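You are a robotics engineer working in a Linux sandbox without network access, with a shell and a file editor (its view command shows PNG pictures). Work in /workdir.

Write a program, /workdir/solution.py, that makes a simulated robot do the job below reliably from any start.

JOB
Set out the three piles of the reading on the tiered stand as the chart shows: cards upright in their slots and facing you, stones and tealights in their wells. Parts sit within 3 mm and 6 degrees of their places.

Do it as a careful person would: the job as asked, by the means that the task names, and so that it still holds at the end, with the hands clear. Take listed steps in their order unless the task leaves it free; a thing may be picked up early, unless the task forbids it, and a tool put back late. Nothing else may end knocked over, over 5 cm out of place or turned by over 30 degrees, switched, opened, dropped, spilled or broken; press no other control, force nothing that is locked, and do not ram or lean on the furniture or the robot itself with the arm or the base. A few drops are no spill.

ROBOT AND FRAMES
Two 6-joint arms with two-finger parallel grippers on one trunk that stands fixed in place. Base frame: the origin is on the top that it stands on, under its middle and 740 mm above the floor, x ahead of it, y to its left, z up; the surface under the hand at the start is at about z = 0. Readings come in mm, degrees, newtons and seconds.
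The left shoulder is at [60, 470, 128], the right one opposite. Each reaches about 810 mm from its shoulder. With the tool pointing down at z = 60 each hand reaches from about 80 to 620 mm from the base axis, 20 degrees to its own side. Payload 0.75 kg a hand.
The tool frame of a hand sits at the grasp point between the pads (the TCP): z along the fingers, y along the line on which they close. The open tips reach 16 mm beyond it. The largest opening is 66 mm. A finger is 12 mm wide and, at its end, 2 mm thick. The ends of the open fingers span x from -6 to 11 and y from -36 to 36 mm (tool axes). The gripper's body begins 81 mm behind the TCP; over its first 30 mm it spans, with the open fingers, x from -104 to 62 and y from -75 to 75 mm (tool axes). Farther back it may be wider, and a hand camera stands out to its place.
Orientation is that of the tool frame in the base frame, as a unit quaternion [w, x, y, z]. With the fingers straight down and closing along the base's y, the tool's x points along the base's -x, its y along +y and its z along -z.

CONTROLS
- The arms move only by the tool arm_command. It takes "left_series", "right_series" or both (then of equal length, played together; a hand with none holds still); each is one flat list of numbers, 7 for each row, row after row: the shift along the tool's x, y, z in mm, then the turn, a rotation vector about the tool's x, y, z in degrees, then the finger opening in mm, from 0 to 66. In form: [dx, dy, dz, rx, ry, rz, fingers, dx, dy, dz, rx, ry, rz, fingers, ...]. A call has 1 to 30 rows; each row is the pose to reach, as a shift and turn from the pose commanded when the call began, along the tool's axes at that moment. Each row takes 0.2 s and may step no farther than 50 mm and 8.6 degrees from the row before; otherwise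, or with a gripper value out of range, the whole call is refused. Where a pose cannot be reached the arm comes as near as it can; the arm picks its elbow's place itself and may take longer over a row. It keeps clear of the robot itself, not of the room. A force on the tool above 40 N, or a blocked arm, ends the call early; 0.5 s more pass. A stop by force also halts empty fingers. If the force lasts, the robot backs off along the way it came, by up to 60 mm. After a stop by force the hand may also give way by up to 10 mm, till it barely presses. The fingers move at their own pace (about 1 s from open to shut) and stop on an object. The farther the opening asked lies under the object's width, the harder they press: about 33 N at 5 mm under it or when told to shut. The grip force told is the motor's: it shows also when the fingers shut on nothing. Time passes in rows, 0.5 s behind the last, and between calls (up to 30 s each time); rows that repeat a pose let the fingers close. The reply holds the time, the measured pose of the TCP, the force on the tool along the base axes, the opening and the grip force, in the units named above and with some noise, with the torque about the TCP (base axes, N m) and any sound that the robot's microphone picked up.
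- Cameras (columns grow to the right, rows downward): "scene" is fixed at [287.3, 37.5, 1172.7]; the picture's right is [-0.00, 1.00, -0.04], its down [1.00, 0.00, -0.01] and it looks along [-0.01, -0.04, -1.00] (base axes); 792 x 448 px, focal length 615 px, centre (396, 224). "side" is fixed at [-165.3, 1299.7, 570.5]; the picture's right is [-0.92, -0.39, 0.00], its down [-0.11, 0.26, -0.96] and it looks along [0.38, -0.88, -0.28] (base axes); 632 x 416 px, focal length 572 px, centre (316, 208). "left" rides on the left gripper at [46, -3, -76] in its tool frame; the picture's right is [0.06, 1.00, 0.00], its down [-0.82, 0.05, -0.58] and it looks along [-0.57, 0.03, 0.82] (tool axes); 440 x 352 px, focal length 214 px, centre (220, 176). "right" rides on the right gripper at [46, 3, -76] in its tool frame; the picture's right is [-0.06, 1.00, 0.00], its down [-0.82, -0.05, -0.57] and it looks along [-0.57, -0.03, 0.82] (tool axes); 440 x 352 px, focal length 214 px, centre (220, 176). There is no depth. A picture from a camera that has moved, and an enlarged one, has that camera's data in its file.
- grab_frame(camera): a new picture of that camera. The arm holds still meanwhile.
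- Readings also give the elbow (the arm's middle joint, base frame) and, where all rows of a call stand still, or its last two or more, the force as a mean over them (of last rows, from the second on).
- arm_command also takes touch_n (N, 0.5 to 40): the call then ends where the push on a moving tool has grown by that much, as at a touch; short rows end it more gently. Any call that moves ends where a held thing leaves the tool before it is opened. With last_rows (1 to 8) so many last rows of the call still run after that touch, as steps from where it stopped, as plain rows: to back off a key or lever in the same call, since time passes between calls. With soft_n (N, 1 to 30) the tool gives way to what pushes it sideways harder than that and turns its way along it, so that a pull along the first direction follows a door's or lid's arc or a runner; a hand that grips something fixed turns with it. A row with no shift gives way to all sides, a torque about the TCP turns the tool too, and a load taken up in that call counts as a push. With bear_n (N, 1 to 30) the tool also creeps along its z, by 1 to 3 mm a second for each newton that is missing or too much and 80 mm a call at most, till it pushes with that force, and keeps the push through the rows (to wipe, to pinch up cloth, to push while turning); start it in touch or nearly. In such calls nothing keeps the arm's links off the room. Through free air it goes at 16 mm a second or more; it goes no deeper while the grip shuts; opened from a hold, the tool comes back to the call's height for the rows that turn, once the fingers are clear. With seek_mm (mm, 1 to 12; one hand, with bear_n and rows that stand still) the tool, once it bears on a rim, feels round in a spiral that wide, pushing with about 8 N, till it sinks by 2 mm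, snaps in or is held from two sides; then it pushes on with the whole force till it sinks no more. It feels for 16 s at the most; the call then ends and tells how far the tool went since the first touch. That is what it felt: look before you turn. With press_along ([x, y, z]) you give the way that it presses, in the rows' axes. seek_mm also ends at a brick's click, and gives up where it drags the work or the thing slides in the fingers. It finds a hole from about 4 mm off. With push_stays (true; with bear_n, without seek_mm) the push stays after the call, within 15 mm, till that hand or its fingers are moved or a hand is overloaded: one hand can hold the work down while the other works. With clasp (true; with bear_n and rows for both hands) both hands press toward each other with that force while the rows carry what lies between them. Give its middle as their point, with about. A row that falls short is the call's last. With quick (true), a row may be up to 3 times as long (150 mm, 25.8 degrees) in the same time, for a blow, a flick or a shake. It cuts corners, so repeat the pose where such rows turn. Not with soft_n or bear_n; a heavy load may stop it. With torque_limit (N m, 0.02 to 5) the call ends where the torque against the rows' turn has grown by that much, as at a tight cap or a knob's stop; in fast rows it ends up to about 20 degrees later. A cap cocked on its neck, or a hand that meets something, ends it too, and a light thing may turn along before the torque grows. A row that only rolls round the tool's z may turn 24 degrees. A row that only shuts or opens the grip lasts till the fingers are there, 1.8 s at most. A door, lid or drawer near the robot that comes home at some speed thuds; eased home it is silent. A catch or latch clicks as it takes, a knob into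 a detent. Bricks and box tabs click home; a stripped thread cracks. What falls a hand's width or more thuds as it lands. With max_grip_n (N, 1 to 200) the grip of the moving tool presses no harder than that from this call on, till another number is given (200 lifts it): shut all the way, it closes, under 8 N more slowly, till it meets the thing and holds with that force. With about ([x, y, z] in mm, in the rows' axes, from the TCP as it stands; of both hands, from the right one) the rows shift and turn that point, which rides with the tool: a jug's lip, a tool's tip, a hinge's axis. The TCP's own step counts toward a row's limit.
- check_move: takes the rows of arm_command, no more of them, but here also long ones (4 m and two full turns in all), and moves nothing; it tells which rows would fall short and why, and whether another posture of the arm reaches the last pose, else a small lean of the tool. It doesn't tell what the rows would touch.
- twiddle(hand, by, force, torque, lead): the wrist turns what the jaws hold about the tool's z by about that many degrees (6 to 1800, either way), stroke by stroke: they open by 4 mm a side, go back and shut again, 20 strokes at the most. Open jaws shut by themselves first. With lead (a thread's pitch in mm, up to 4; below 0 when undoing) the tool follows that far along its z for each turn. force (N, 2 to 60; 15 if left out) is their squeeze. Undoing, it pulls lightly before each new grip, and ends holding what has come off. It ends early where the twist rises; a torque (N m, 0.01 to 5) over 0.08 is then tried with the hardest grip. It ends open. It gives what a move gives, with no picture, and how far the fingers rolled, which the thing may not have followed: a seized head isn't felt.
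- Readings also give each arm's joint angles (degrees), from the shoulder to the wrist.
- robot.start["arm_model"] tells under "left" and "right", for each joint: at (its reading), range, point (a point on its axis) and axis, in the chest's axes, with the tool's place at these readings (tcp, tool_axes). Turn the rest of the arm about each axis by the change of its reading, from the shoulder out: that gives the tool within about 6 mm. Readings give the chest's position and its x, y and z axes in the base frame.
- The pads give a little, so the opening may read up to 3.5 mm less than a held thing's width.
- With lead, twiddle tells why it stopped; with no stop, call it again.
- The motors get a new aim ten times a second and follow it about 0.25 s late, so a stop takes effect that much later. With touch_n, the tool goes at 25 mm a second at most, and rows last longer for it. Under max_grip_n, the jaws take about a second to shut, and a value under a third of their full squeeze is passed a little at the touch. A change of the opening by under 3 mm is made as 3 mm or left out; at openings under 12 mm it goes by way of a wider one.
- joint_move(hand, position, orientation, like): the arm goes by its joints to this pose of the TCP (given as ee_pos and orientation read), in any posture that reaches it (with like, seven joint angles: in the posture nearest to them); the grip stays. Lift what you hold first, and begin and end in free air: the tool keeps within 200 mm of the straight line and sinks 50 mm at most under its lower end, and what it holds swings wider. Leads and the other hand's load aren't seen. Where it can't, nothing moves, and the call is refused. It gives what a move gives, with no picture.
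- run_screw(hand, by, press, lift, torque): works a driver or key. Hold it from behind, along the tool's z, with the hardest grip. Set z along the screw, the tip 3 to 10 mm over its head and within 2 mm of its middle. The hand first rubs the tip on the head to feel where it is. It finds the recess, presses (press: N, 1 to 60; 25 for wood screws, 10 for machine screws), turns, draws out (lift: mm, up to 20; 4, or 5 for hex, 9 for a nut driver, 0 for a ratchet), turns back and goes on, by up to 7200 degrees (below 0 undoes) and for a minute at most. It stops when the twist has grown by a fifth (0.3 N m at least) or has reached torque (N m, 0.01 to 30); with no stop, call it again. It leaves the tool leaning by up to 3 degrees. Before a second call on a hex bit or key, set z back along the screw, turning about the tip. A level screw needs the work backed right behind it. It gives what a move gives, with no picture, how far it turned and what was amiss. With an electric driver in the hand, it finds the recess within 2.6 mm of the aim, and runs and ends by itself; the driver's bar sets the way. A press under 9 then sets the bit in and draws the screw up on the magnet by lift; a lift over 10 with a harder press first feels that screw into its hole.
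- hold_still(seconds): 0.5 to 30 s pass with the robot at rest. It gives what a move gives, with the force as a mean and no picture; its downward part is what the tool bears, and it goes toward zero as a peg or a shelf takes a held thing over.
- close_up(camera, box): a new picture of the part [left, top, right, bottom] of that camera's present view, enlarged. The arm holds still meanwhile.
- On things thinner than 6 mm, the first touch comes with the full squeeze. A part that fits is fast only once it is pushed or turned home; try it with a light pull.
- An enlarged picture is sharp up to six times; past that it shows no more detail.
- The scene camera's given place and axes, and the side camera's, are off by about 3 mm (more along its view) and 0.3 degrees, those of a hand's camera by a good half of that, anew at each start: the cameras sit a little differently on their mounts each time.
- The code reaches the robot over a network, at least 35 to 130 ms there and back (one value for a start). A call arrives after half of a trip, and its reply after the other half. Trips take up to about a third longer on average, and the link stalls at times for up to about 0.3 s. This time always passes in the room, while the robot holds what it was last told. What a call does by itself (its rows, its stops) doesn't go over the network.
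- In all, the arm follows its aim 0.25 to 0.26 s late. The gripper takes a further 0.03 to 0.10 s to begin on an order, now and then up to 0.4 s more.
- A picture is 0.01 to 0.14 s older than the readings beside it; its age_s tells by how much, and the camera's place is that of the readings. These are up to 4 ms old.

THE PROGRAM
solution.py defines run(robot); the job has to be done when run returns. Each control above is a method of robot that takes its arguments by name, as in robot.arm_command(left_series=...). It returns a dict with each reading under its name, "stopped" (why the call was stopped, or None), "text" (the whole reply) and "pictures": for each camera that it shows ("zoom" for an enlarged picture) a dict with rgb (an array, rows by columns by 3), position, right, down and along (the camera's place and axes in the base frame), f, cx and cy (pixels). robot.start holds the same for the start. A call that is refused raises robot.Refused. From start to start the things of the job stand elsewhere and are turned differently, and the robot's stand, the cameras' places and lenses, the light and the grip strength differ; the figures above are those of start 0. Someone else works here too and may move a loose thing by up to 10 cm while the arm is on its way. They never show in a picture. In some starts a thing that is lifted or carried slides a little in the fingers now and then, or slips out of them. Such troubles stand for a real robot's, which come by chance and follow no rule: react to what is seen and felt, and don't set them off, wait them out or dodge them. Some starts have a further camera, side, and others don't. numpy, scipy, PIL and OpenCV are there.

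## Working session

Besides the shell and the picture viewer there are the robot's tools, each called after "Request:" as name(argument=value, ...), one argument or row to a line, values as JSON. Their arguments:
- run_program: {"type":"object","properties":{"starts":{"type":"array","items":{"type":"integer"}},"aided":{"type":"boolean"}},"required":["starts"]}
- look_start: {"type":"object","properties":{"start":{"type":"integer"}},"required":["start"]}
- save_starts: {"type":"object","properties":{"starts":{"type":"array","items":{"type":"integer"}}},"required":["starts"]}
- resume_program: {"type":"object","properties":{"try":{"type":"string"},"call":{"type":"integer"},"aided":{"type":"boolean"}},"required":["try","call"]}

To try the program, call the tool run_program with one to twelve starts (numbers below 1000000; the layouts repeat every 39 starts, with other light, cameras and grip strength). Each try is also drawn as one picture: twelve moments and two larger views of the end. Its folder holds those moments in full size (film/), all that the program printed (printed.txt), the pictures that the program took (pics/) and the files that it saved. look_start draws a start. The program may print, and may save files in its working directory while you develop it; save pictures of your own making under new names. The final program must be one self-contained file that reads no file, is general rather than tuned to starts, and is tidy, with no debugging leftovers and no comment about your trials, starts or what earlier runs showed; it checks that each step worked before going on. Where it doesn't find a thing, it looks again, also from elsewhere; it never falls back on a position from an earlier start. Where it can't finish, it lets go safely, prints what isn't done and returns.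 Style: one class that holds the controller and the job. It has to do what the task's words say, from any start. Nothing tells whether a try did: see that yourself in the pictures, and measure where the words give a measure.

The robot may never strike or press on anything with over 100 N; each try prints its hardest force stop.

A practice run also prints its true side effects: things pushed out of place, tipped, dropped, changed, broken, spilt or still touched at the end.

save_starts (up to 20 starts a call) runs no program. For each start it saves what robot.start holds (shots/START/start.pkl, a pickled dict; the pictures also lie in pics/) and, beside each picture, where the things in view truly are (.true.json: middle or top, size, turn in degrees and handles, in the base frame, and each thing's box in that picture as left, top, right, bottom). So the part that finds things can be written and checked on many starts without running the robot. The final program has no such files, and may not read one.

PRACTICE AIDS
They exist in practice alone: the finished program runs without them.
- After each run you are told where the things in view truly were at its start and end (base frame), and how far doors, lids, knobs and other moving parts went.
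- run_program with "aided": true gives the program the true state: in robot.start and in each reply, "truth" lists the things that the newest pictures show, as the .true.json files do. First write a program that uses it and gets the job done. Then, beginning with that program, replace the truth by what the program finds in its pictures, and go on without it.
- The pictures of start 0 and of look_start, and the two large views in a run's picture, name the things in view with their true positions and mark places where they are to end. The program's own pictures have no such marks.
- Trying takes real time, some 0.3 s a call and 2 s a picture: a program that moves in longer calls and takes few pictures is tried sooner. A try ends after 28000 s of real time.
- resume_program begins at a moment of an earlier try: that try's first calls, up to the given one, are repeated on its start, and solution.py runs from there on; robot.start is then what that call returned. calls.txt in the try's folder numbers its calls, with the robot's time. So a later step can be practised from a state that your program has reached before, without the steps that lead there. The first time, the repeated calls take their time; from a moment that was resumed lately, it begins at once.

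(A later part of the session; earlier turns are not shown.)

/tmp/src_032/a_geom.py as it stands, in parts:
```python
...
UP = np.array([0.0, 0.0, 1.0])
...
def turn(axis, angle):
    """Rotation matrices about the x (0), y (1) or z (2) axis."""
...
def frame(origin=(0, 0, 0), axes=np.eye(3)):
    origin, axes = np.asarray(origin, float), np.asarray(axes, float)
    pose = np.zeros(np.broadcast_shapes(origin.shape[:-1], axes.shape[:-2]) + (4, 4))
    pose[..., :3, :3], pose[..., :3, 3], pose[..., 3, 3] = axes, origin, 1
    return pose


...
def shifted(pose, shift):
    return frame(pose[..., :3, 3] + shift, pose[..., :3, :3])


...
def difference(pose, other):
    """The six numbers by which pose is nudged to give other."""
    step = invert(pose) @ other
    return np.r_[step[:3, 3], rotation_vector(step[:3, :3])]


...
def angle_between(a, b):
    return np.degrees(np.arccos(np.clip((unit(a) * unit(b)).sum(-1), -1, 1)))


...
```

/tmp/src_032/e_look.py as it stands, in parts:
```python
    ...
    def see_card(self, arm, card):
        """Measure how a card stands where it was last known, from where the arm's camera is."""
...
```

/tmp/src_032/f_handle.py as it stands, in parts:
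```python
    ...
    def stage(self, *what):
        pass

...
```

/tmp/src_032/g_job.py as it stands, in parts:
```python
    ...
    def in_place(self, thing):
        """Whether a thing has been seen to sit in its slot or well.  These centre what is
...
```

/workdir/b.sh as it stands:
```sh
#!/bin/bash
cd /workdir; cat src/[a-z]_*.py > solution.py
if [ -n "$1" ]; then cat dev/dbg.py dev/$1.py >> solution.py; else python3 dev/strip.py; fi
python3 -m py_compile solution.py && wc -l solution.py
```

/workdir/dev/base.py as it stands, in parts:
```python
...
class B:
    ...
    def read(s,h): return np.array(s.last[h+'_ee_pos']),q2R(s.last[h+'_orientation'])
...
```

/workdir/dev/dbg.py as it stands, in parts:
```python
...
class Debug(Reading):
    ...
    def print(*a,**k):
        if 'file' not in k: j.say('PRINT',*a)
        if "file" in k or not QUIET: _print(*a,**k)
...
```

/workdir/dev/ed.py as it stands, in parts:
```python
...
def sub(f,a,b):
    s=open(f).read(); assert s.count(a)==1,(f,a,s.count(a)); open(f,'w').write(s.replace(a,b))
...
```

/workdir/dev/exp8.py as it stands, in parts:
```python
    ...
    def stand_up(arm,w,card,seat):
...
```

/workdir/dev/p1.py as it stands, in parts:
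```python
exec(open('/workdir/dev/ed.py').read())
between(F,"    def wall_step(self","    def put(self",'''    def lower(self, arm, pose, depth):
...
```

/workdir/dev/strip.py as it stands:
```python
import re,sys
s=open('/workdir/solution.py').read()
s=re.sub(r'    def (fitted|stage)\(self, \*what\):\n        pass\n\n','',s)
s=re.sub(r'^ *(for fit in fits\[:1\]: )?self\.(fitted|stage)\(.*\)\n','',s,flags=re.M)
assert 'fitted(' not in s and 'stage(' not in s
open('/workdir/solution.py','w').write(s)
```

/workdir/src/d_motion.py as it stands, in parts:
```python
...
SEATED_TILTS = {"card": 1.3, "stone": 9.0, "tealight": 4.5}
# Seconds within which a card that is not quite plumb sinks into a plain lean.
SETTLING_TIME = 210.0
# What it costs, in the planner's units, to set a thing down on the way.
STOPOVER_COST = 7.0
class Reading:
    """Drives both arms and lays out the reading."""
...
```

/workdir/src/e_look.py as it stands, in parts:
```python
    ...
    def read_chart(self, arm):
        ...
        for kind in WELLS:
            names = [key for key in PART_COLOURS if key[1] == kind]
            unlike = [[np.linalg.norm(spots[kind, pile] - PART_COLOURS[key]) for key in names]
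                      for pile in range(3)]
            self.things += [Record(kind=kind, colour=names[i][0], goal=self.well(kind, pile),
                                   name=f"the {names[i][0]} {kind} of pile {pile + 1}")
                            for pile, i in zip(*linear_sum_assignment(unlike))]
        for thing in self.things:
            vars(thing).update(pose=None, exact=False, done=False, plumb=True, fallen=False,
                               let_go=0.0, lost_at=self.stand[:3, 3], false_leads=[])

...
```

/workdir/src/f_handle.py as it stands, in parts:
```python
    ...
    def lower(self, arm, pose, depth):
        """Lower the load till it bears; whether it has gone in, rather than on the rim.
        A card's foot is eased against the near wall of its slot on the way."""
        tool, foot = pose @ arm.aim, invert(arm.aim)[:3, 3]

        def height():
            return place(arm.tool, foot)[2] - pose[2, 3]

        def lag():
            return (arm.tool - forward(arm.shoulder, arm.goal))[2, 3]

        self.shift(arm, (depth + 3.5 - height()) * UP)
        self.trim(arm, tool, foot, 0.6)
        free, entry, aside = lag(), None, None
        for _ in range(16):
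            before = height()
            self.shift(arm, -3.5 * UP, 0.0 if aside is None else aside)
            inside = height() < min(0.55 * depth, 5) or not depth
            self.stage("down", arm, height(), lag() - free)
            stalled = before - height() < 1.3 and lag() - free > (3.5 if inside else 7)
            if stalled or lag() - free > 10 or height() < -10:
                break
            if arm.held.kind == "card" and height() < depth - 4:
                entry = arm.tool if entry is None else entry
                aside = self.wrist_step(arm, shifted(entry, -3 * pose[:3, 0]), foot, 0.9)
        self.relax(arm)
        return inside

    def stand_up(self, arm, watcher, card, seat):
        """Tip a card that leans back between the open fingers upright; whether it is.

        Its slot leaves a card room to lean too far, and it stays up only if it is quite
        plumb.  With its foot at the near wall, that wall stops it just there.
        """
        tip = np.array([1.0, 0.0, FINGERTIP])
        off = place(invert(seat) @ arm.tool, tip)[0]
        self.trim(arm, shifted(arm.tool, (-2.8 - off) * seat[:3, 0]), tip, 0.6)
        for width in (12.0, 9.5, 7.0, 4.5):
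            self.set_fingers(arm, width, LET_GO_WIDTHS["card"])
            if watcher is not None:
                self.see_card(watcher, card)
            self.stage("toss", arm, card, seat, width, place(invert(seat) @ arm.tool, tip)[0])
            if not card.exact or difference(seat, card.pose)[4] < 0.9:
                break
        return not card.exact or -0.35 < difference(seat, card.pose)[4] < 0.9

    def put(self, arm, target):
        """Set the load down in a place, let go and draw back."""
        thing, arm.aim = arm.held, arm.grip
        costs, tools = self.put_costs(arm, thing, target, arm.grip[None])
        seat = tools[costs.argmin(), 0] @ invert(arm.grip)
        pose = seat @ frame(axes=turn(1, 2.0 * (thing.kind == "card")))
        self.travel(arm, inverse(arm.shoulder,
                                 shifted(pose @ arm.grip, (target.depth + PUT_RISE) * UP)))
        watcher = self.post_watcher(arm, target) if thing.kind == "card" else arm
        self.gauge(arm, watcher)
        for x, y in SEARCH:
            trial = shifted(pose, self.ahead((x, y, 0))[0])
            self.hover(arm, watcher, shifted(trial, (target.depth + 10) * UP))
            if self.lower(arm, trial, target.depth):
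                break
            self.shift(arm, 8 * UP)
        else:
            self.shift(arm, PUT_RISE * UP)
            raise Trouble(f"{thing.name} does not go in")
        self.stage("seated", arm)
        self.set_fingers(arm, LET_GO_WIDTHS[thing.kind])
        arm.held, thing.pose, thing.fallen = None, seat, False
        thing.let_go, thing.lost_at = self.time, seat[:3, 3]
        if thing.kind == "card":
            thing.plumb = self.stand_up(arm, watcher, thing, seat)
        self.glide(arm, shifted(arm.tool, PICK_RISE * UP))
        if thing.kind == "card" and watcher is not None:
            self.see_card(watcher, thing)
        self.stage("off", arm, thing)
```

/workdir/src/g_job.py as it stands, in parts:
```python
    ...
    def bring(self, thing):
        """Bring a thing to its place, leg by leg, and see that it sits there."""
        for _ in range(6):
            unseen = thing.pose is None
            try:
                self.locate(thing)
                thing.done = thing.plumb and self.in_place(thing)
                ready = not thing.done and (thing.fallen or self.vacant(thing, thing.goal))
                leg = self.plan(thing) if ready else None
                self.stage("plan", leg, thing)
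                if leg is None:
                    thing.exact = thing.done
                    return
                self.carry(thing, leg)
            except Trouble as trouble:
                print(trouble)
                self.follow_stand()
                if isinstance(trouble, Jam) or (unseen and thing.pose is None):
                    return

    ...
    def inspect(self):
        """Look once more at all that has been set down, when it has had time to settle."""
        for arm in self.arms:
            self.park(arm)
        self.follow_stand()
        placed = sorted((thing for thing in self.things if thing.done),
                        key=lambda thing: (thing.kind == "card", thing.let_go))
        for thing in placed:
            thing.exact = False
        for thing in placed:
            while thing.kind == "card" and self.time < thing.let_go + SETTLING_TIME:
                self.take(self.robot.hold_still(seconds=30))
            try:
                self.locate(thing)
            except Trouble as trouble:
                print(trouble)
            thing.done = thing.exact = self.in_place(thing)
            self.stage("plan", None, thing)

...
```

```bash
cd /workdir; cat dev/ed.py; python3 - <<'E'
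exec(open('/workdir/dev/ed.py').read())
sub(F,'''        """Tip a card that leans back between the open fingers upright; whether it is.
''','''        """Tip a card that leans back between the open fingers upright, by gentle nudges.
''')
sub(F,"(-2.8 - off) * seat[:3, 0]","(-1.0 - off) * seat[:3, 0]")
sub(F,'''            if not card.exact or difference(seat, card.pose)[4] < 0.9:
                break
        return not card.exact or -0.35 < difference(seat, card.pose)[4] < 0.9
''','''            if not card.exact or difference(seat, card.pose)[4] < PLUMB[1]:
                break

    @staticmethod
    def plumb(thing):
        """Whether a thing will stay as it stands, rather than sink into a lean."""
        lean = angle_between(thing.pose[:3, 0], UP) - 90
        return thing.kind != "card" or PLUMB[0] < lean < PLUMB[1]
''')
sub(F,'turn(1, 2.0 * (thing.kind == "card"))','turn(1, 1.4 * (thing.kind == "card"))')
sub(F,'shifted(entry, -3 * pose[:3, 0])','shifted(entry, -3.5 * pose[:3, 0])')
sub(F,'''            thing.plumb = self.stand_up(arm, watcher, thing, seat)
''','''            self.stand_up(arm, watcher, thing, seat)
''')
sub(F,'''            self.see_card(watcher, thing)
        self.stage("off"''','''            self.see_card(watcher, thing)
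            thing.exact = thing.exact and self.plumb(thing)
        self.stage("off"''')
sub(G,"thing.done = thing.plumb and self.in_place(thing)","thing.done = self.in_place(thing) and self.plumb(thing)")
sub(G,'''            while thing.kind == "card" and self.time < thing.let_go + SETTLING_TIME:
''','''            while thing.kind == "card" and self.time < placed[-1].let_go + SETTLING_TIME:
''')
sub(E,'''done=False, plumb=True, fallen=False,
                               let_go=0.0, lost_at''','''done=False, fallen=False, let_go=0.0,
                               lost_at''')
sub(D,'''# Seconds within which a card that is not quite plumb sinks into a plain lean.
SETTLING_TIME = 210.0
''','''# The least and most backward lean that a plumb card shows, and the seconds within which
# any other sinks into a plain lean.
PLUMB, SETTLING_TIME = (-0.35, 0.9), 210.0
''')
E
grep -n "plumb" src/*.py; python3 - <<'E'
exec(''.join(open(f).read() for f in sorted(__import__('glob').glob('/workdir/src/[a-z]_*.py'))))
for l in (-0.6,-0.2,0.5,1.2):
    p=frame((1,2,3),turn(2,3.0))@frame(axes=turn(1,l)); print(l,difference(frame((1,2,3),turn(2,3.0)),p)[4].round(2),Reading.plumb(Record(kind='card',pose=p)),angle_between(p[:3,0],UP)-90)
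E
```

```text
A='/workdir/src/a_geom.py';B='/workdir/src/b_edges.py';C='/workdir/src/c_find.py';D='/workdir/src/d_motion.py';E='/workdir/src/e_look.py';F='/workdir/src/f_handle.py';G='/workdir/src/g_job.py';DBG='/workdir/dev/dbg.py'
def sub(f,a,b):
    s=open(f).read(); assert s.count(a)==1,(f,a,s.count(a)); open(f,'w').write(s.replace(a,b))
def between(f,a,b,new):
    s=open(f).read(); assert s.count(a)==1,(f,a,s.count(a)); i=s.index(a); j=len(s) if b is None else s.index(b,i+1); open(f,'w').write(s[:i]+new+s[j:])
src/d_motion.py:28:# The least and most backward lean that a plumb card shows, and the seconds within which
src/d_motion.py:291:        """A step of the joints that brings a point of the tool's frame plumb over where it is
src/d_motion.py:307:        """Bring a point of the tool's frame plumb over where it is in that tool pose."""
src/f_handle.py:419:        plumb.  With its foot at the near wall, that wall stops it just there.
src/f_handle.py:433:    def plumb(thing):
src/f_handle.py:466:            thing.exact = thing.exact and self.plumb(thing)
src/g_job.py:84:                thing.done = self.in_place(thing) and self.plumb(thing)
-0.6 -0.6 False -0.5999999999987864
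-0.2 -0.2 True -0.19999999999959073
0.5 0.5 True 0.49999999999900524
1.2 1.2 False 1.1999999999976012
```

```bash
cd /workdir; ./b.sh full
```

```text
2596 solution.py
```

Request:
run_program(
  starts=[200,203,206,209,212,215,217,220,223,226,229,232],
  aided=true,
)

```text
start 200: the program ran to its end; ended at 1699 s after 899 calls; force stops 0; side effects: none; picture: runs/035_start200/film.png
truly, at the start (base frame, mm): moon card middle [312.0, -445.0, 82.0], turned -90.0 degrees; flame card middle [282.0, 245.0, 82.0], turned -90.0 degrees; leaf card middle [382.0, 245.0, 82.0], turned -90.0 degrees; heart card middle [432.0, -445.0, 82.0], turned -90.0 degrees; sun card middle [252.0, -445.0, 82.0], turned -90.0 degrees; star card middle [432.0, 245.0, 82.0], turned -90.0 degrees; river card middle [332.0, 245.0, 82.0], turned -90.0 degrees; key card middle [372.0, -445.0, 82.0], turned -90.0 degrees; feather card middle [232.0, 245.0, 82.0], turned -90.0 degrees; jade marker middle [435.0, -177.0, 30.0], turned -137.0 degrees; yellow tealight middle [157.0, 143.0, 13.0], turned -164.0 degrees; rose quartz marker middle [294.0, 160.0, 30.0], turned 26.0 degrees; teal tealight middle [243.0, -337.0, 17.0], turned 90.0 degrees; lapis marker middle [582.0, 246.0, 21.0], turned 106.0 degrees; pink tealight middle [432.0, -310.0, 17.0], turned 37.0 degrees; sun cloth middle [439.0, 464.0, 25.0], its own corners [[325.0, 479.0, 54.0], [368.0, 430.0, 1.0], [598.0, 445.0, 15.0], [463.0, 606.0, 12.0]], 31% lying open
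truly, at the end (base frame, mm): moon card middle [371.0, 17.0, 138.0], turned -90.0 degrees; flame card middle [371.0, -99.0, 138.0], turned -90.0 degrees; leaf card middle [371.0, -218.0, 138.0], turned -90.0 degrees; heart card middle [329.0, 17.0, 113.0], turned -90.0 degrees; sun card middle [329.0, -98.0, 113.0], turned -90.0 degrees; star card middle [329.0, -219.0, 113.0], turned -90.0 degrees; river card middle [287.0, 20.0, 88.0], turned -90.0 degrees; key card middle [287.0, -99.0, 88.0], turned -90.0 degrees; feather card middle [288.0, -219.0, 88.0], turned -90.0 degrees; jade marker middle [226.0, 49.0, 40.0], turned -124.0 degrees; yellow tealight middle [226.0, -9.0, 30.0], turned -51.0 degrees; rose quartz marker middle [226.0, -70.0, 40.0], turned -47.0 degrees; teal tealight middle [226.0, -126.0, 30.0], turned 76.0 degrees; lapis marker middle [226.0, -187.0, 40.0], turned 96.0 degrees; pink tealight middle [227.0, -244.0, 30.0], turned -35.0 degrees; sun cloth middle [439.0, 464.0, 25.0], its own corners [[325.0, 479.0, 54.0], [368.0, 430.0, 1.0], [598.0, 445.0, 15.0], [463.0, 606.0, 12.0]], 31% lying open
calls 899 pics 207 t 1699 real 1185 cpu 68

start 203: the program ran to its end; ended at 1379 s after 781 calls; force stops 0; side effects: none; picture: runs/035_start203/film.png
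truly, at the start (base frame, mm): moon card middle [312.0, -345.0, 82.0], turned -90.0 degrees; flame card middle [282.0, 345.0, 82.0], turned -90.0 degrees; leaf card middle [382.0, 345.0, 82.0], turned -90.0 degrees; heart card middle [432.0, -345.0, 82.0], turned -90.0 degrees; sun card middle [252.0, -345.0, 82.0], turned -90.0 degrees; star card middle [432.0, 345.0, 82.0], turned -90.0 degrees; river card middle [332.0, 345.0, 82.0], turned -90.0 degrees; key card middle [372.0, -345.0, 82.0], turned -90.0 degrees; feather card middle [232.0, 345.0, 82.0], turned -90.0 degrees; jade marker middle [309.0, -218.0, 30.0], turned 163.0 degrees; yellow tealight middle [323.0, 237.0, 17.0], turned 90.0 degrees; rose quartz marker middle [183.0, 241.0, 30.0], turned 4.0 degrees; teal tealight middle [243.0, -237.0, 17.0], turned 90.0 degrees; lapis marker middle [445.0, 102.0, 30.0], turned -102.0 degrees; pink tealight middle [443.0, -135.0, 17.0], turned 180.0 degrees; tiered stand middle [291.0, 0.0, 46.0], turned -90.0 degrees
truly, at the end (base frame, mm): moon card middle [371.0, 117.0, 138.0], turned -90.0 degrees; flame card middle [372.0, -1.0, 138.0], turned -90.0 degrees; leaf card middle [371.0, -119.0, 138.0], turned -90.0 degrees; heart card middle [329.0, 118.0, 113.0], turned -90.0 degrees; sun card middle [329.0, 1.0, 113.0], turned -90.0 degrees; star card middle [330.0, -117.0, 113.0], turned -90.0 degrees; river card middle [287.0, 117.0, 88.0], turned -90.0 degrees; key card middle [288.0, 1.0, 88.0], turned -90.0 degrees; feather card middle [288.0, -118.0, 88.0], turned -90.0 degrees; jade marker middle [227.0, 149.0, 40.0], turned 178.0 degrees; yellow tealight middle [225.0, 91.0, 30.0], turned 77.0 degrees; rose quartz marker middle [226.0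, 30.0, 40.0], turned 22.0 degrees; teal tealight middle [225.0, -27.0, 30.0], turned 86.0 degrees; lapis marker middle [226.0, -87.0, 40.0], turned -90.0 degrees; pink tealight middle [226.0, -145.0, 30.0], turned -153.0 degrees; sun cloth middle [439.0, 564.0, 25.0], its own corners [[325.0, 579.0, 54.0], [368.0, 530.0, 1.0], [599.0, 545.0, 15.0], [464.0, 706.0, 12.0]], 31% lying open
calls 781 pics 183 t 1379 real 980 cpu 56

start 206: the program ran to its end; ended at 1319 s after 701 calls; force stops 0; side effects: none; picture: runs/035_start206/film.png
truly, at the start (base frame, mm): moon card middle [312.0, -345.0, 82.0], turned -90.0 degrees; flame card middle [282.0, 345.0, 82.0], turned -90.0 degrees; leaf card middle [382.0, 345.0, 82.0], turned -90.0 degrees; heart card middle [432.0, -345.0, 82.0], turned -90.0 degrees; sun card middle [252.0, -345.0, 82.0], turned -90.0 degrees; star card middle [432.0, 345.0, 82.0], turned -90.0 degrees; river card middle [332.0, 345.0, 82.0], turned -90.0 degrees; key card middle [372.0, -345.0, 82.0], turned -90.0 degrees; feather card middle [232.0, 345.0, 82.0], turned -90.0 degrees; jade marker middle [438.0, -79.0, 30.0], turned -27.0 degrees; yellow tealight middle [270.0, 235.0, 17.0], turned -35.0 degrees; rose quartz marker middle [197.0, 252.0, 30.0], turned -147.0 degrees; teal tealight middle [338.0, -233.0, 17.0], turned 50.0 degrees; lapis marker middle [408.0, 218.0, 30.0], turned -92.0 degrees; pink tealight middle [448.0, -257.0, 17.0], turned -18.0 degrees; tiered stand middle [291.0, 0.0, 46.0], turned -90.0 degrees
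truly, at the end (base frame, mm): moon card middle [371.0, 118.0, 138.0], turned -90.0 degrees; flame card middle [371.0, 0.0, 138.0], turned -90.0 degrees; leaf card middle [371.0, -117.0, 138.0], turned -90.0 degrees; heart card middle [329.0, 118.0, 113.0], turned -90.0 degrees; sun card middle [329.0, 0.0, 113.0], turned -90.0 degrees; star card middle [330.0, -117.0, 113.0], turned -90.0 degrees; river card middle [287.0, 117.0, 88.0], turned -90.0 degrees; key card middle [288.0, 2.0, 88.0], turned -90.0 degrees; feather card middle [287.0, -117.0, 88.0], turned -90.0 degrees; jade marker middle [226.0, 150.0, 40.0], turned -74.0 degrees; yellow tealight middle [226.0, 91.0, 30.0], turned -51.0 degrees; rose quartz marker middle [226.0, 31.0, 40.0], turned -147.0 degrees; teal tealight middle [226.0, -26.0, 30.0], turned 18.0 degrees; lapis marker middle [225.0, -87.0, 40.0], turned -73.0 degrees; pink tealight middle [226.0, -144.0, 30.0], turned 37.0 degrees; sun cloth middle [439.0, 564.0, 25.0], its own corners [[325.0, 579.0, 54.0], [368.0, 530.0, 1.0], [599.0, 545.0, 15.0], [464.0, 706.0, 12.0]], 31% lying open
calls 701 pics 172 t 1319 real 946 cpu 51

start 209: the program ran to its end; ended at 1591 s after 792 calls; force stops 0; side effects: none; picture: runs/035_start209/film.png
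truly, at the start (base frame, mm): moon card middle [312.0, -345.0, 82.0], turned -90.0 degrees; flame card middle [282.0, 345.0, 82.0], turned -90.0 degrees; leaf card middle [382.0, 345.0, 82.0], turned -90.0 degrees; heart card middle [432.0, -345.0, 82.0], turned -90.0 degrees; sun card middle [252.0, -345.0, 82.0], turned -90.0 degrees; star card middle [432.0, 345.0, 82.0], turned -90.0 degrees; river card middle [332.0, 345.0, 82.0], turned -90.0 degrees; key card middle [372.0, -345.0, 82.0], turned -90.0 degrees; feather card middle [232.0, 345.0, 82.0], turned -90.0 degrees; jade marker middle [375.0, -251.0, 30.0], turned -168.0 degrees; yellow tealight middle [356.0, 263.0, 17.0], turned -6.0 degrees; rose quartz marker middle [287.0, 457.0, 14.0], turned 6.0 degrees; teal tealight middle [230.0, -233.0, 17.0], turned 36.0 degrees; lapis marker middle [442.0, 38.0, 30.0], turned -140.0 degrees; pink tealight middle [431.0, -39.0, 17.0], turned -7.0 degrees; sun cloth middle [439.0, 564.0, 25.0], its own corners [[325.0, 579.0, 54.0], [368.0, 530.0, 1.0], [599.0, 545.0, 15.0], [464.0, 706.0, 12.0]], 31% lying open
truly, at the end (base frame, mm): moon card middle [371.0, 118.0, 138.0], turned -90.0 degrees; flame card middle [371.0, 1.0, 138.0], turned -90.0 degrees; leaf card middle [371.0, -118.0, 138.0], turned -90.0 degrees; heart card middle [329.0, 117.0, 113.0], turned -90.0 degrees; sun card middle [329.0, -2.0, 113.0], turned -90.0 degrees; star card middle [329.0, -118.0, 113.0], turned -90.0 degrees; river card middle [287.0, 118.0, 88.0], turned -90.0 degrees; key card middle [287.0, 1.0, 88.0], turned -90.0 degrees; feather card middle [288.0, -117.0, 88.0], turned -90.0 degrees; jade marker middle [225.0, 149.0, 40.0], turned 47.0 degrees;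 yellow tealight middle [226.0, 90.0, 30.0], turned 35.0 degrees; rose quartz marker middle [226.0, 31.0, 40.0], turned 165.0 degrees; teal tealight middle [226.0, -26.0, 30.0], turned 28.0 degrees; lapis marker middle [226.0, -88.0, 40.0], turned -107.0 degrees; pink tealight middle [226.0, -144.0, 30.0], turned -124.0 degrees; sun cloth middle [439.0, 564.0, 25.0], its own corners [[325.0, 579.0, 54.0], [368.0, 530.0, 1.0], [599.0, 545.0, 15.0], [464.0, 706.0, 12.0]], 31% lying open
calls 792 pics 198 t 1591 real 1128 cpu 66

start 212: the program ran to its end; ended at 1580 s after 781 calls; force stops 0; side effects: none; picture: runs/035_start212/film.png
truly, at the start (base frame, mm): moon card middle [312.0, -345.0, 82.0], turned -90.0 degrees; flame card middle [282.0, 345.0, 82.0], turned -90.0 degrees; leaf card middle [382.0, 345.0, 82.0], turned -90.0 degrees; heart card middle [432.0, -345.0, 82.0], turned -90.0 degrees; sun card middle [252.0, -345.0, 82.0], turned -90.0 degrees; star card middle [432.0, 345.0, 82.0], turned -90.0 degrees; river card middle [332.0, 345.0, 82.0], turned -90.0 degrees; key card middle [372.0, -345.0, 82.0], turned -90.0 degrees; feather card middle [232.0, 345.0, 82.0], turned -90.0 degrees; jade marker middle [229.0, -228.0, 30.0], turned -161.0 degrees; yellow tealight middle [359.0, 241.0, 17.0], turned 150.0 degrees; rose quartz marker middle [266.0, 248.0, 30.0], turned 61.0 degrees; teal tealight middle [430.0, -174.0, 17.0], turned -102.0 degrees; lapis marker middle [438.0, -11.0, 30.0], turned -110.0 degrees; pink tealight middle [462.0, -253.0, 15.0], turned 68.0 degrees; sun cloth middle [439.0, 564.0, 25.0], its own corners [[325.0, 579.0, 54.0], [368.0, 530.0, 1.0], [599.0, 545.0, 15.0], [464.0, 706.0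, 12.0]], 31% lying open
truly, at the end (base frame, mm): moon card middle [371.0, 119.0, 138.0], turned -90.0 degrees; flame card middle [371.0, 0.0, 138.0], turned -90.0 degrees; leaf card middle [371.0, -118.0, 138.0], turned -90.0 degrees; heart card middle [329.0, 116.0, 113.0], turned -90.0 degrees; sun card middle [329.0, 0.0, 113.0], turned -90.0 degrees; star card middle [329.0, -119.0, 113.0], turned -90.0 degrees; river card middle [287.0, 118.0, 88.0], turned -90.0 degrees; key card middle [287.0, 1.0, 88.0], turned -90.0 degrees; feather card middle [287.0, -119.0, 88.0], turned -90.0 degrees; jade marker middle [225.0, 149.0, 40.0], turned -96.0 degrees; yellow tealight middle [227.0, 90.0, 30.0], turned 168.0 degrees; rose quartz marker middle [226.0, 30.0, 40.0], turned 55.0 degrees; teal tealight middle [226.0, -28.0, 30.0], turned -130.0 degrees; lapis marker middle [226.0, -87.0, 40.0], turned 132.0 degrees; pink tealight middle [226.0, -144.0, 30.0], turned 125.0 degrees; sun cloth middle [439.0, 564.0, 25.0], its own corners [[325.0, 579.0, 54.0], [368.0, 530.0, 1.0], [599.0, 545.0, 15.0], [464.0, 706.0, 12.0]], 31% lying open
calls 781 pics 190 t 1580 real 1071 cpu 63

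start 215: the program ran to its end; ended at 1880 s after 1038 calls; force stops 0; side effects: none; picture: runs/035_start215/film.png
truly, at the start (base frame, mm): moon card middle [312.0, -345.0, 82.0], turned -90.0 degrees; flame card middle [282.0, 345.0, 82.0], turned -90.0 degrees; leaf card middle [382.0, 345.0, 82.0], turned -90.0 degrees; heart card middle [432.0, -345.0, 82.0], turned -90.0 degrees; sun card middle [252.0, -345.0, 82.0], turned -90.0 degrees; star card middle [432.0, 345.0, 82.0], turned -90.0 degrees; river card middle [332.0, 345.0, 82.0], turned -90.0 degrees; key card middle [372.0, -345.0, 82.0], turned -90.0 degrees; feather card middle [232.0, 345.0, 82.0], turned -90.0 degrees; jade marker middle [399.0, -443.0, 14.0], turned 13.0 degrees; yellow tealight middle [312.0, 224.0, 17.0], turned -30.0 degrees; rose quartz marker middle [385.0, 244.0, 30.0], turned 105.0 degrees; teal tealight middle [243.0, -237.0, 17.0], turned 90.0 degrees; lapis marker middle [473.0, 138.0, 21.0], turned -145.0 degrees; pink tealight middle [353.0, -249.0, 17.0], turned -93.0 degrees; sun cloth middle [439.0, 564.0, 25.0], its own corners [[325.0, 579.0, 54.0], [368.0, 530.0, 1.0], [598.0, 545.0, 15.0], [463.0, 706.0, 12.0]], 31% lying open
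truly, at the end (base frame, mm): moon card middle [371.0, 120.0, 138.0], turned -90.0 degrees; flame card middle [371.0, 0.0, 138.0], turned -90.0 degrees; leaf card middle [371.0, -117.0, 138.0], turned -90.0 degrees; heart card middle [329.0, 119.0, 113.0], turned -90.0 degrees; sun card middle [330.0, -1.0, 113.0], turned -90.0 degrees; star card middle [330.0, -119.0, 113.0], turned -90.0 degrees; river card middle [287.0, 118.0, 88.0], turned -90.0 degrees; key card middle [287.0, -1.0, 88.0], turned -90.0 degrees; feather card middle [288.0, -118.0, 88.0], turned -90.0 degrees; jade marker middle [226.0, 149.0, 40.0], turned 150.0 degrees; yellow tealight middle [225.0, 90.0, 30.0], turned -35.0 degrees; rose quartz marker middle [226.0, 30.0, 40.0], turned 90.0 degrees; teal tealight middle [227.0, -26.0, 30.0], turned 111.0 degrees; lapis marker middle [226.0, -88.0, 40.0], turned 123.0 degrees; pink tealight middle [226.0, -144.0, 30.0], turned -94.0 degrees; sun cloth middle [439.0, 564.0, 25.0], its own corners [[325.0, 579.0, 54.0], [368.0, 530.0, 1.0], [598.0, 545.0, 15.0], [463.0, 706.0, 12.0]], 31% lying open
calls 1038 pics 240 t 1880 real 1292 cpu 77

start 217: the program ran to its end; ended at 1531 s after 842 calls; force stops 0; side effects: none; picture: runs/035_start217/film.png
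truly, at the start (base frame, mm): moon card middle [312.0, -445.0, 82.0], turned -90.0 degrees; flame card middle [282.0, 245.0, 82.0], turned -90.0 degrees; leaf card middle [382.0, 245.0, 82.0], turned -90.0 degrees; heart card middle [432.0, -445.0, 82.0], turned -90.0 degrees; sun card middle [252.0, -445.0, 82.0], turned -90.0 degrees; star card middle [432.0, 245.0, 82.0], turned -90.0 degrees; river card middle [332.0, 245.0, 82.0], turned -90.0 degrees; key card middle [372.0, -445.0, 82.0], turned -90.0 degrees; feather card middle [232.0, 245.0, 82.0], turned -90.0 degrees; jade marker middle [335.0, -366.0, 30.0], turned -105.0 degrees; yellow tealight middle [277.0, 142.0, 17.0], turned -123.0 degrees; rose quartz marker middle [385.0, 133.0, 30.0], turned 124.0 degrees; teal tealight middle [446.0, -220.0, 17.0], turned 124.0 degrees; lapis marker middle [494.0, 191.0, 21.0], turned 60.0 degrees; pink tealight middle [462.0, -317.0, 16.0], turned -147.0 degrees; sun cloth middle [439.0, 464.0, 25.0], its own corners [[325.0, 479.0, 54.0], [368.0, 430.0, 1.0], [598.0, 445.0, 15.0], [463.0, 606.0, 12.0]], 31% lying open
truly, at the end (base frame, mm): moon card middle [371.0, 19.0, 138.0], turned -90.0 degrees; flame card middle [371.0, -100.0, 138.0], turned -90.0 degrees; leaf card middle [371.0, -218.0, 138.0], turned -90.0 degrees; heart card middle [329.0, 17.0, 113.0], turned -90.0 degrees; sun card middle [329.0, -98.0, 113.0], turned -90.0 degrees; star card middle [330.0, -218.0, 113.0], turned -90.0 degrees; river card middle [287.0, 20.0, 88.0], turned -90.0 degrees; key card middle [288.0, -99.0, 88.0], turned -90.0 degrees; feather card middle [287.0, -218.0, 88.0], turned -90.0 degrees; jade marker middle [226.0, 49.0, 40.0], turned 133.0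 degrees; yellow tealight middle [227.0, -9.0, 30.0], turned -121.0 degrees; rose quartz marker middle [226.0, -70.0, 40.0], turned 19.0 degrees; teal tealight middle [225.0, -126.0, 30.0], turned 141.0 degrees; lapis marker middle [226.0, -188.0, 40.0], turned 104.0 degrees; pink tealight middle [227.0, -244.0, 30.0], turned 84.0 degrees; sun cloth middle [439.0, 464.0, 25.0], its own corners [[325.0, 479.0, 54.0], [368.0, 430.0, 1.0], [598.0, 445.0, 15.0], [463.0, 606.0, 12.0]], 31% lying open
calls 842 pics 195 t 1531 real 1106 cpu 62

start 220: the program ran to its end; ended at 1450 s after 851 calls; force stops 0; side effects: none; picture: runs/035_start220/film.png
truly, at the start (base frame, mm): moon card middle [312.0, -395.0, 82.0], turned -90.0 degrees; flame card middle [282.0, 295.0, 82.0], turned -90.0 degrees; leaf card middle [382.0, 295.0, 82.0], turned -90.0 degrees; heart card middle [432.0, -395.0, 82.0], turned -90.0 degrees; sun card middle [252.0, -395.0, 82.0], turned -90.0 degrees; star card middle [432.0, 295.0, 82.0], turned -90.0 degrees; river card middle [332.0, 295.0, 82.0], turned -90.0 degrees; key card middle [372.0, -395.0, 82.0], turned -90.0 degrees; feather card middle [232.0, 295.0, 82.0], turned -90.0 degrees; jade marker middle [347.0, -268.0, 30.0], turned -55.0 degrees; yellow tealight middle [376.0, 186.0, 17.0], turned 54.0 degrees; rose quartz marker middle [199.0, 192.0, 30.0], turned 49.0 degrees; teal tealight middle [444.0, -211.0, 17.0], turned -64.0 degrees; lapis marker middle [526.0, 287.0, 21.0], turned -58.0 degrees; pink tealight middle [467.0, -287.0, 14.0], turned 134.0 degrees; sun cloth middle [439.0, 514.0, 25.0], its own corners [[325.0, 529.0, 54.0], [368.0, 480.0, 1.0], [598.0, 495.0, 15.0], [463.0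, 656.0, 12.0]], 31% lying open
truly, at the end (base frame, mm): moon card middle [371.0, 68.0, 138.0], turned -90.0 degrees; flame card middle [372.0, -50.0, 138.0], turned -90.0 degrees; leaf card middle [371.0, -167.0, 138.0], turned -90.0 degrees; heart card middle [329.0, 67.0, 113.0], turned -90.0 degrees; sun card middle [329.0, -50.0, 113.0], turned -90.0 degrees; star card middle [329.0, -166.0, 113.0], turned -90.0 degrees; river card middle [288.0, 67.0, 88.0], turned -90.0 degrees; key card middle [287.0, -48.0, 88.0], turned -90.0 degrees; feather card middle [288.0, -167.0, 88.0], turned -90.0 degrees; jade marker middle [227.0, 99.0, 40.0], turned -66.0 degrees; yellow tealight middle [226.0, 41.0, 30.0], turned 43.0 degrees; rose quartz marker middle [226.0, -20.0, 40.0], turned 16.0 degrees; teal tealight middle [226.0, -76.0, 30.0], turned -5.0 degrees; lapis marker middle [226.0, -137.0, 40.0], turned -46.0 degrees; pink tealight middle [227.0, -194.0, 30.0], turned -168.0 degrees; sun cloth middle [439.0, 514.0, 25.0], its own corners [[325.0, 529.0, 54.0], [368.0, 480.0, 1.0], [598.0, 495.0, 15.0], [463.0, 656.0, 12.0]], 31% lying open
calls 851 pics 202 t 1450 real 1100 cpu 64

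start 223: the program ran to its end; ended at 1710 s after 844 calls; force stops 0; side effects: none; picture: runs/035_start223/film.png
truly, at the start (base frame, mm): moon card middle [312.0, -345.0, 82.0], turned -90.0 degrees; flame card middle [282.0, 345.0, 82.0], turned -90.0 degrees; leaf card middle [382.0, 345.0, 82.0], turned -90.0 degrees; heart card middle [432.0, -345.0, 82.0], turned -90.0 degrees; sun card middle [252.0, -345.0, 82.0], turned -90.0 degrees; star card middle [432.0, 345.0, 82.0], turned -90.0 degrees; river card middle [332.0, 345.0, 82.0], turned -90.0 degrees; key card middle [372.0, -345.0, 82.0], turned -90.0 degrees; feather card middle [232.0, 345.0, 82.0], turned -90.0 degrees; jade marker middle [327.0, -225.0, 30.0], turned -157.0 degrees; yellow tealight middle [325.0, 252.0, 17.0], turned -97.0 degrees; rose quartz marker middle [173.0, 236.0, 30.0], turned 107.0 degrees; teal tealight middle [243.0, -237.0, 17.0], turned 90.0 degrees; lapis marker middle [442.0, -26.0, 30.0], turned -24.0 degrees; pink tealight middle [452.0, -212.0, 17.0], turned 118.0 degrees; sun cloth middle [439.0, 564.0, 25.0], its own corners [[325.0, 579.0, 54.0], [368.0, 530.0, 1.0], [598.0, 545.0, 15.0], [463.0, 706.0, 12.0]], 31% lying open
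truly, at the end (base frame, mm): moon card middle [371.0, 118.0, 138.0], turned -90.0 degrees; flame card middle [371.0, 1.0, 138.0], turned -90.0 degrees; leaf card middle [371.0, -117.0, 138.0], turned -90.0 degrees; heart card middle [329.0, 117.0, 113.0], turned -90.0 degrees; sun card middle [329.0, 2.0, 113.0], turned -90.0 degrees; star card middle [329.0, -117.0, 113.0], turned -90.0 degrees; river card middle [287.0, 118.0, 88.0], turned -90.0 degrees; key card middle [287.0, 0.0, 88.0], turned -90.0 degrees; feather card middle [288.0, -118.0, 88.0], turned -90.0 degrees; jade marker middle [226.0, 149.0, 40.0], turned 175.0 degrees; yellow tealight middle [226.0, 91.0, 30.0], turned -67.0 degrees; rose quartz marker middle [226.0, 30.0, 40.0], turned 91.0 degrees; teal tealight middle [226.0, -26.0, 30.0], turned 118.0 degrees; lapis marker middle [227.0, -86.0, 40.0], turned -142.0 degrees; pink tealight middle [226.0, -144.0, 30.0], turned 133.0 degrees; sun cloth middle [439.0, 564.0, 25.0], its own corners [[325.0, 579.0, 54.0], [368.0, 530.0, 1.0], [598.0, 545.0, 15.0], [463.0, 706.0, 12.0]], 31% lying open
calls 844 pics 215 t 1710 real 1214 cpu 67

start 226: the program ran to its end; ended at 1251 s after 700 calls; force stops 0; side effects: none; picture: runs/035_start226/film.png
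truly, at the start (base frame, mm): moon card middle [312.0, -345.0, 82.0], turned -90.0 degrees; flame card middle [282.0, 345.0, 82.0], turned -90.0 degrees; leaf card middle [382.0, 345.0, 82.0], turned -90.0 degrees; heart card middle [432.0, -345.0, 82.0], turned -90.0 degrees; sun card middle [252.0, -345.0, 82.0], turned -90.0 degrees; star card middle [432.0, 345.0, 82.0], turned -90.0 degrees; river card middle [332.0, 345.0, 82.0], turned -90.0 degrees; key card middle [372.0, -345.0, 82.0], turned -90.0 degrees; feather card middle [232.0, 345.0, 82.0], turned -90.0 degrees; jade marker middle [445.0, -75.0, 30.0], turned -179.0 degrees; yellow tealight middle [323.0, 237.0, 17.0], turned 90.0 degrees; rose quartz marker middle [274.0, 242.0, 30.0], turned 11.0 degrees; teal tealight middle [426.0, -162.0, 17.0], turned -2.0 degrees; lapis marker middle [419.0, 247.0, 30.0], turned -95.0 degrees; pink tealight middle [333.0, -254.0, 17.0], turned 15.0 degrees; tiered stand middle [291.0, 0.0, 46.0], turned -90.0 degrees
truly, at the end (base frame, mm): moon card middle [372.0, 117.0, 138.0], turned -90.0 degrees; flame card middle [371.0, 1.0, 138.0], turned -90.0 degrees; leaf card middle [371.0, -118.0, 138.0], turned -90.0 degrees; heart card middle [329.0, 117.0, 113.0], turned -90.0 degrees; sun card middle [329.0, -1.0, 113.0], turned -90.0 degrees; star card middle [329.0, -119.0, 113.0], turned -90.0 degrees; river card middle [287.0, 118.0, 88.0], turned -90.0 degrees; key card middle [289.0, 1.0, 88.0], turned -91.0 degrees; feather card middle [288.0, -117.0, 88.0], turned -90.0 degrees; jade marker middle [226.0, 150.0, 40.0], turned 166.0 degrees; yellow tealight middle [225.0, 91.0, 30.0], turned 75.0 degrees; rose quartz marker middle [226.0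, 30.0, 40.0], turned -1.0 degrees; teal tealight middle [226.0, -26.0, 30.0], turned -106.0 degrees; lapis marker middle [225.0, -87.0, 40.0], turned 115.0 degrees; pink tealight middle [225.0, -145.0, 30.0], turned -41.0 degrees; sun cloth middle [439.0, 564.0, 25.0], its own corners [[325.0, 579.0, 54.0], [368.0, 530.0, 1.0], [599.0, 545.0, 15.0], [464.0, 706.0, 12.0]], 31% lying open
calls 700 pics 166 t 1251 real 895 cpu 52

start 229: the program ran to its end; ended at 1919 s after 1045 calls; force stops 0; side effects: none; picture: runs/035_start229/film.png
truly, at the start (base frame, mm): moon card middle [312.0, -345.0, 82.0], turned -90.0 degrees; flame card middle [282.0, 345.0, 82.0], turned -90.0 degrees; leaf card middle [382.0, 345.0, 82.0], turned -90.0 degrees; heart card middle [432.0, -345.0, 82.0], turned -90.0 degrees; sun card middle [252.0, -345.0, 82.0], turned -90.0 degrees; star card middle [432.0, 345.0, 82.0], turned -90.0 degrees; river card middle [332.0, 345.0, 82.0], turned -90.0 degrees; key card middle [372.0, -345.0, 82.0], turned -90.0 degrees; feather card middle [232.0, 345.0, 82.0], turned -90.0 degrees; jade marker middle [492.0, -77.0, 16.0], turned 93.0 degrees; yellow tealight middle [220.0, 226.0, 17.0], turned 6.0 degrees; rose quartz marker middle [126.0, 236.0, 14.0], turned 85.0 degrees; teal tealight middle [328.0, -244.0, 17.0], turned 6.0 degrees; lapis marker middle [481.0, 318.0, 21.0], turned -8.0 degrees; pink tealight middle [454.0, -134.0, 17.0], turned -4.0 degrees; tiered stand middle [291.0, 0.0, 46.0], turned -90.0 degrees
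truly, at the end (base frame, mm): moon card middle [372.0, 117.0, 138.0], turned -90.0 degrees; flame card middle [371.0, 1.0, 138.0], turned -90.0 degrees; leaf card middle [371.0, -118.0, 138.0], turned -90.0 degrees; heart card middle [329.0, 117.0, 113.0], turned -90.0 degrees; sun card middle [330.0, -1.0, 113.0], turned -90.0 degrees; star card middle [329.0, -116.0, 113.0], turned -90.0 degrees; river card middle [287.0, 118.0, 88.0], turned -90.0 degrees; key card middle [287.0, 0.0, 88.0], turned -90.0 degrees; feather card middle [287.0, -119.0, 88.0], turned -90.0 degrees; jade marker middle [225.0, 149.0, 40.0], turned -42.0 degrees; yellow tealight middle [225.0, 91.0, 30.0], turned -37.0 degrees; rose quartz marker middle [226.0, 32.0, 40.0], turned -60.0 degrees; teal tealight middle [227.0, -26.0, 30.0], turned -37.0 degrees; lapis marker middle [226.0, -87.0, 40.0], turned -176.0 degrees; pink tealight middle [227.0, -144.0, 30.0], turned 14.0 degrees; sun cloth middle [439.0, 564.0, 25.0], its own corners [[325.0, 579.0, 54.0], [368.0, 530.0, 1.0], [598.0, 545.0, 15.0], [463.0, 706.0, 12.0]], 31% lying open
calls 1045 pics 234 t 1919 real 1315 cpu 72

start 232: the program ran to its end; ended at 1310 s after 716 calls; force stops 0; side effects: none; picture: runs/035_start232/film.png
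truly, at the start (base frame, mm): moon card middle [312.0, -345.0, 82.0], turned -90.0 degrees; flame card middle [282.0, 345.0, 82.0], turned -90.0 degrees; leaf card middle [382.0, 345.0, 82.0], turned -90.0 degrees; heart card middle [432.0, -345.0, 82.0], turned -90.0 degrees; sun card middle [252.0, -345.0, 82.0], turned -90.0 degrees; star card middle [432.0, 345.0, 82.0], turned -90.0 degrees; river card middle [332.0, 345.0, 82.0], turned -90.0 degrees; key card middle [372.0, -345.0, 82.0], turned -90.0 degrees; feather card middle [232.0, 345.0, 82.0], turned -90.0 degrees; jade marker middle [301.0, -241.0, 30.0], turned -170.0 degrees; yellow tealight middle [330.0, 256.0, 17.0], turned 20.0 degrees; rose quartz marker middle [243.0, 237.0, 30.0], turned 130.0 degrees; teal tealight middle [243.0, -237.0, 17.0], turned 90.0 degrees; lapis marker middle [531.0, 331.0, 21.0], turned 124.0 degrees; pink tealight middle [379.0, -234.0, 17.0], turned 118.0 degrees; sun cloth middle [439.0, 564.0, 25.0], its own corners [[325.0, 579.0, 54.0], [368.0, 530.0, 1.0], [598.0, 545.0, 15.0], [463.0, 706.0, 12.0]], 31% lying open
truly, at the end (base frame, mm): moon card middle [371.0, 118.0, 138.0], turned -90.0 degrees; flame card middle [372.0, -1.0, 138.0], turned -90.0 degrees; leaf card middle [372.0, -118.0, 138.0], turned -90.0 degrees; heart card middle [329.0, 119.0, 113.0], turned -90.0 degrees; sun card middle [329.0, 0.0, 113.0], turned -90.0 degrees; star card middle [330.0, -116.0, 113.0], turned -90.0 degrees; river card middle [288.0, 118.0, 88.0], turned -90.0 degrees; key card middle [288.0, 0.0, 88.0], turned -90.0 degrees; feather card middle [287.0, -119.0, 88.0], turned -90.0 degrees; jade marker middle [226.0, 149.0, 40.0], turned -53.0 degrees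; yellow tealight middle [226.0, 90.0, 30.0], turned 62.0 degrees; rose quartz marker middle [226.0, 30.0, 40.0], turned 115.0 degrees; teal tealight middle [226.0, -27.0, 30.0], turned 58.0 degrees; lapis marker middle [226.0, -87.0, 40.0], turned 64.0 degrees; pink tealight middle [227.0, -144.0, 30.0], turned 58.0 degrees; sun cloth middle [439.0, 564.0, 25.0], its own corners [[325.0, 579.0, 54.0], [368.0, 530.0, 1.0], [598.0, 545.0, 15.0], [463.0, 706.0, 12.0]], 31% lying open
calls 716 pics 171 t 1310 real 936 cpu 52
```

```bash
cd /workdir; python3 dev/t62.py 035 | sed -n '1,3p;13p' | cut -c1-300; for d in runs/035_*; do echo "$d: $(grep -E 'PRINT' $d/notes.txt | sed 's/.*PRINT //' | cut -c1-70 | tr '\n' '|')"; done; awk '/== plan/{on=($0 ~ "key card")} on' runs/035_start226/notes.txt | grep -E "plan key|seated|toss|DONE key|off true" | cut -c1-200; echo; grep -h "NO PLAN" runs/035_*/notes.txt | cut -c1-150
```

```text
131 0.8473282442748091
card feather: 0.79(14) | flame: 0.86(14) | heart: 0.81(16) | key: 0.83(12) | leaf: 0.93(15) | moon: 0.82(17) | river: 0.92(13) | star: 0.87(15) | sun: 0.80(15)
arm left: 0.88(67) | right: 0.81(64)
press 4: 0.83(42) | 6: 0.88(64) | 8: 0.74(19) | 10: 1.00(6)
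runs/035_start200: The reading is set out.|
runs/035_start203: the right arm was stopped in row 9 (right hand): the held thing left t|The reading is set out.|
runs/035_start206: The reading is set out.|
runs/035_start209: The reading is set out.|
runs/035_start212: The reading is set out.|
runs/035_start215: The reading is set out.|
runs/035_start217: the fingers have missed the yellow tealight of pile 1|The reading is set out.|
runs/035_start220: the left arm was stopped in row 9 (left hand): the held thing left the|The reading is set out.|
runs/035_start223: The reading is set out.|
runs/035_start226: The reading is set out.|
runs/035_start229: the right arm was stopped in row 9 (right hand): the held thing left t|The reading is set out.|
runs/035_start232: The reading is set out.|
[556 t=878 p131] == plan key card right 0.1 goal z [0.0, 0.17, -0.98] at [ 371.7 -346.3   81.8] off [  86.5 -344.    -6.2]
[607 t=943 p138]   seated 17.5/2.0 15.8/3.8 15.6/7.0 16.7/-0.4 15.4/1.8 15.0/4.8 14.9/8.2 18.0/1.6 14.2/1.3 11.4/2.0 10.6/4.7 7.0/4.5 3.4/4.4 -0.1/4.4 -0.3/7.7 [ 1.5  3.4 -0.2  0.6  1.2] pad 4.3
[612 t=947 p139]   toss 12.0 tip -1.3 w 18.3 lean 0.9 true ([0.1, 1.0, 0.0], 1)
[614 t=950 p140]   off true ([0.1, 1.0, 0.0], 1)
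[614 t=950 p140] == DONE key card [2.8 3.9 0.5] 0.8 true ([0.1, 1.0, 0.0], 1)

[792 t=1372 p170] == NO PLAN star card [ 6.1  1.2 -0.3] 5.0 true ([5.2, 0.6, 0.0], 5)
[684 t=1256 p163] == NO PLAN heart card [-1.8  0.3 -0. ] 1.5 true ([-2.0, 0.1, -0.0], 2)
[680 t=1231 p156] == NO PLAN moon card [-1.9 -0.1  0.3] 1.5 true ([-2.9, 0.1, -0.0], 2)
[921 t=1505 p202] == NO PLAN leaf card [ 5.8 -1.6 -0.1] 4.7 true ([5.2, -0.9, 0.0], 5)
[742 t=1375 p182] == NO PLAN leaf card [ 6.4  1.5 -0.7] 5.0 true ([5.1, 1.7, 0.0], 5)
[932 t=1576 p197] == NO PLAN moon card [-3.2 -1.1  0.3] 3.2 true ([-3.9, -1.1, 0.0], 3)
```

```bash
cd /workdir; echo before: $(grep -h "NO PLAN.*card" runs/03[13]_*/notes.txt | wc -l) of 16 runs; python3 - <<'E'
import re,glob
for f in sorted(glob.glob('runs/03[135]_*/notes.txt')):
    L=open(f).read().split('\n')
    for i,l in enumerate(L):
        m=re.search(r'NO PLAN (\w+ card)',l)
        if not m: continue
        k=max([j for j in range(i) if 'DONE '+m.group(1) in L[j]],default=None)
        if k is None: continue
        t=[x for x in L[max(0,k-14):k] if 'toss' in x]
        print(f.split('/')[1],l.split('== NO PLAN')[1][:50],'| t',re.search(r't=(\d+)',l).group(1),re.search(r't=(\d+)',L[k]).group(1),'|',' ; '.join(re.sub(r'.*toss (\S+) tip (\S+) .* lean (\S+) .*\], (\d)\)',r'\1 \2 lean \3/\4',x) for x in t),'|',L[k].split('card')[1][:24])
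E
grep -E "DONE key" runs/035_start226/notes.txt | cut -c1-150
```

```text
before: 10 of 16 runs
031_start108  leaf card [ 5.6  0.9 -0.2] 4.8 true ([5.1, 0.7, - | t 1312 558 | 12.0 -3.4 lean 0.2/0 |  [0.2 1.2 0. ] 0.2 true 
031_start108  moon card [ 6.4 -0.  -0.1] 5.2 true ([5.1, 0.7, 0 | t 1322 830 | 12.0 -2.9 lean 0.2/0 |  [-0.1 -0.6  0.3] 0.2 tr
031_start112  leaf card [ 5.8 -0.5 -0.6] 5.1 true ([6.0, -0.2,  | t 1104 670 | 12.0 -2.1 lean 0.1/0 |  [-0.7 -0.9 -0.7] 0.2 tr
031_start90  leaf card [ 4.9 -0.3 -0.5] 4.6 true ([5.1, 0.1, 0 | t 1236 681 | 12.0 -2.9 lean -0.2/0 |  [-1.   0.3 -0.2] 0.2 tr
033_start1008  flame card [ 5.9 -1.  -0.3] 4.9 true ([5.1, -1.5, | t 1331 1042 | 12.0 -3.8 lean -0.1/1 |  [-0.2  0.6  0.9] 0.3 tr
035_start200  star card [ 6.1  1.2 -0.3] 5.0 true ([5.2, 0.6, 0 | t 1372 778 | 12.0 -1.0 lean 0.5/0 |  [0.4 1.2 0.2] 0.4 true 
035_start209  heart card [-1.8  0.3 -0. ] 1.5 true ([-2.0, 0.1, | t 1256 672 | 12.0 -1.0 lean -0.2/1 |  [-1.   1.  -0.4] 0.3 tr
035_start212  moon card [-1.9 -0.1  0.3] 1.5 true ([-2.9, 0.1,  | t 1231 550 | 12.0 -1.4 lean 2.7/2 ; 9.5 -1.3 lean -0.1/1 |  [-0.8  0.7  0. ] 0.2 tr
035_start215  leaf card [ 5.8 -1.6 -0.1] 4.7 true ([5.2, -0.9,  | t 1505 548 | 12.0 -0.1 lean 0.8/1 |  [-0.2 -1.9 -1. ] 0.8 tr
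035_start223  leaf card [ 6.4  1.5 -0.7] 5.0 true ([5.1, 1.7, 0 | t 1375 636 | 12.0 -2.3 lean 0.8/1 |  [1.4 0.9 0.2] 0.8 true 
035_start229  moon card [-3.2 -1.1  0.3] 3.2 true ([-3.9, -1.1, | t 1576 641 | 12.0 -1.3 lean 2.0/2 ; 9.5 -1.7 lean -0.3/1 |  [-0.6  0.7 -0.2] 0.2 tr
[614 t=950 p140] == DONE key card [2.8 3.9 0.5] 0.8 true ([0.1, 1.0, 0.0], 1)
[697 t=1245 p164] == DONE key card [ 0.6  1.2 -0.2] 0.6 true ([1.1, 1.0, 0.0], 1)
```

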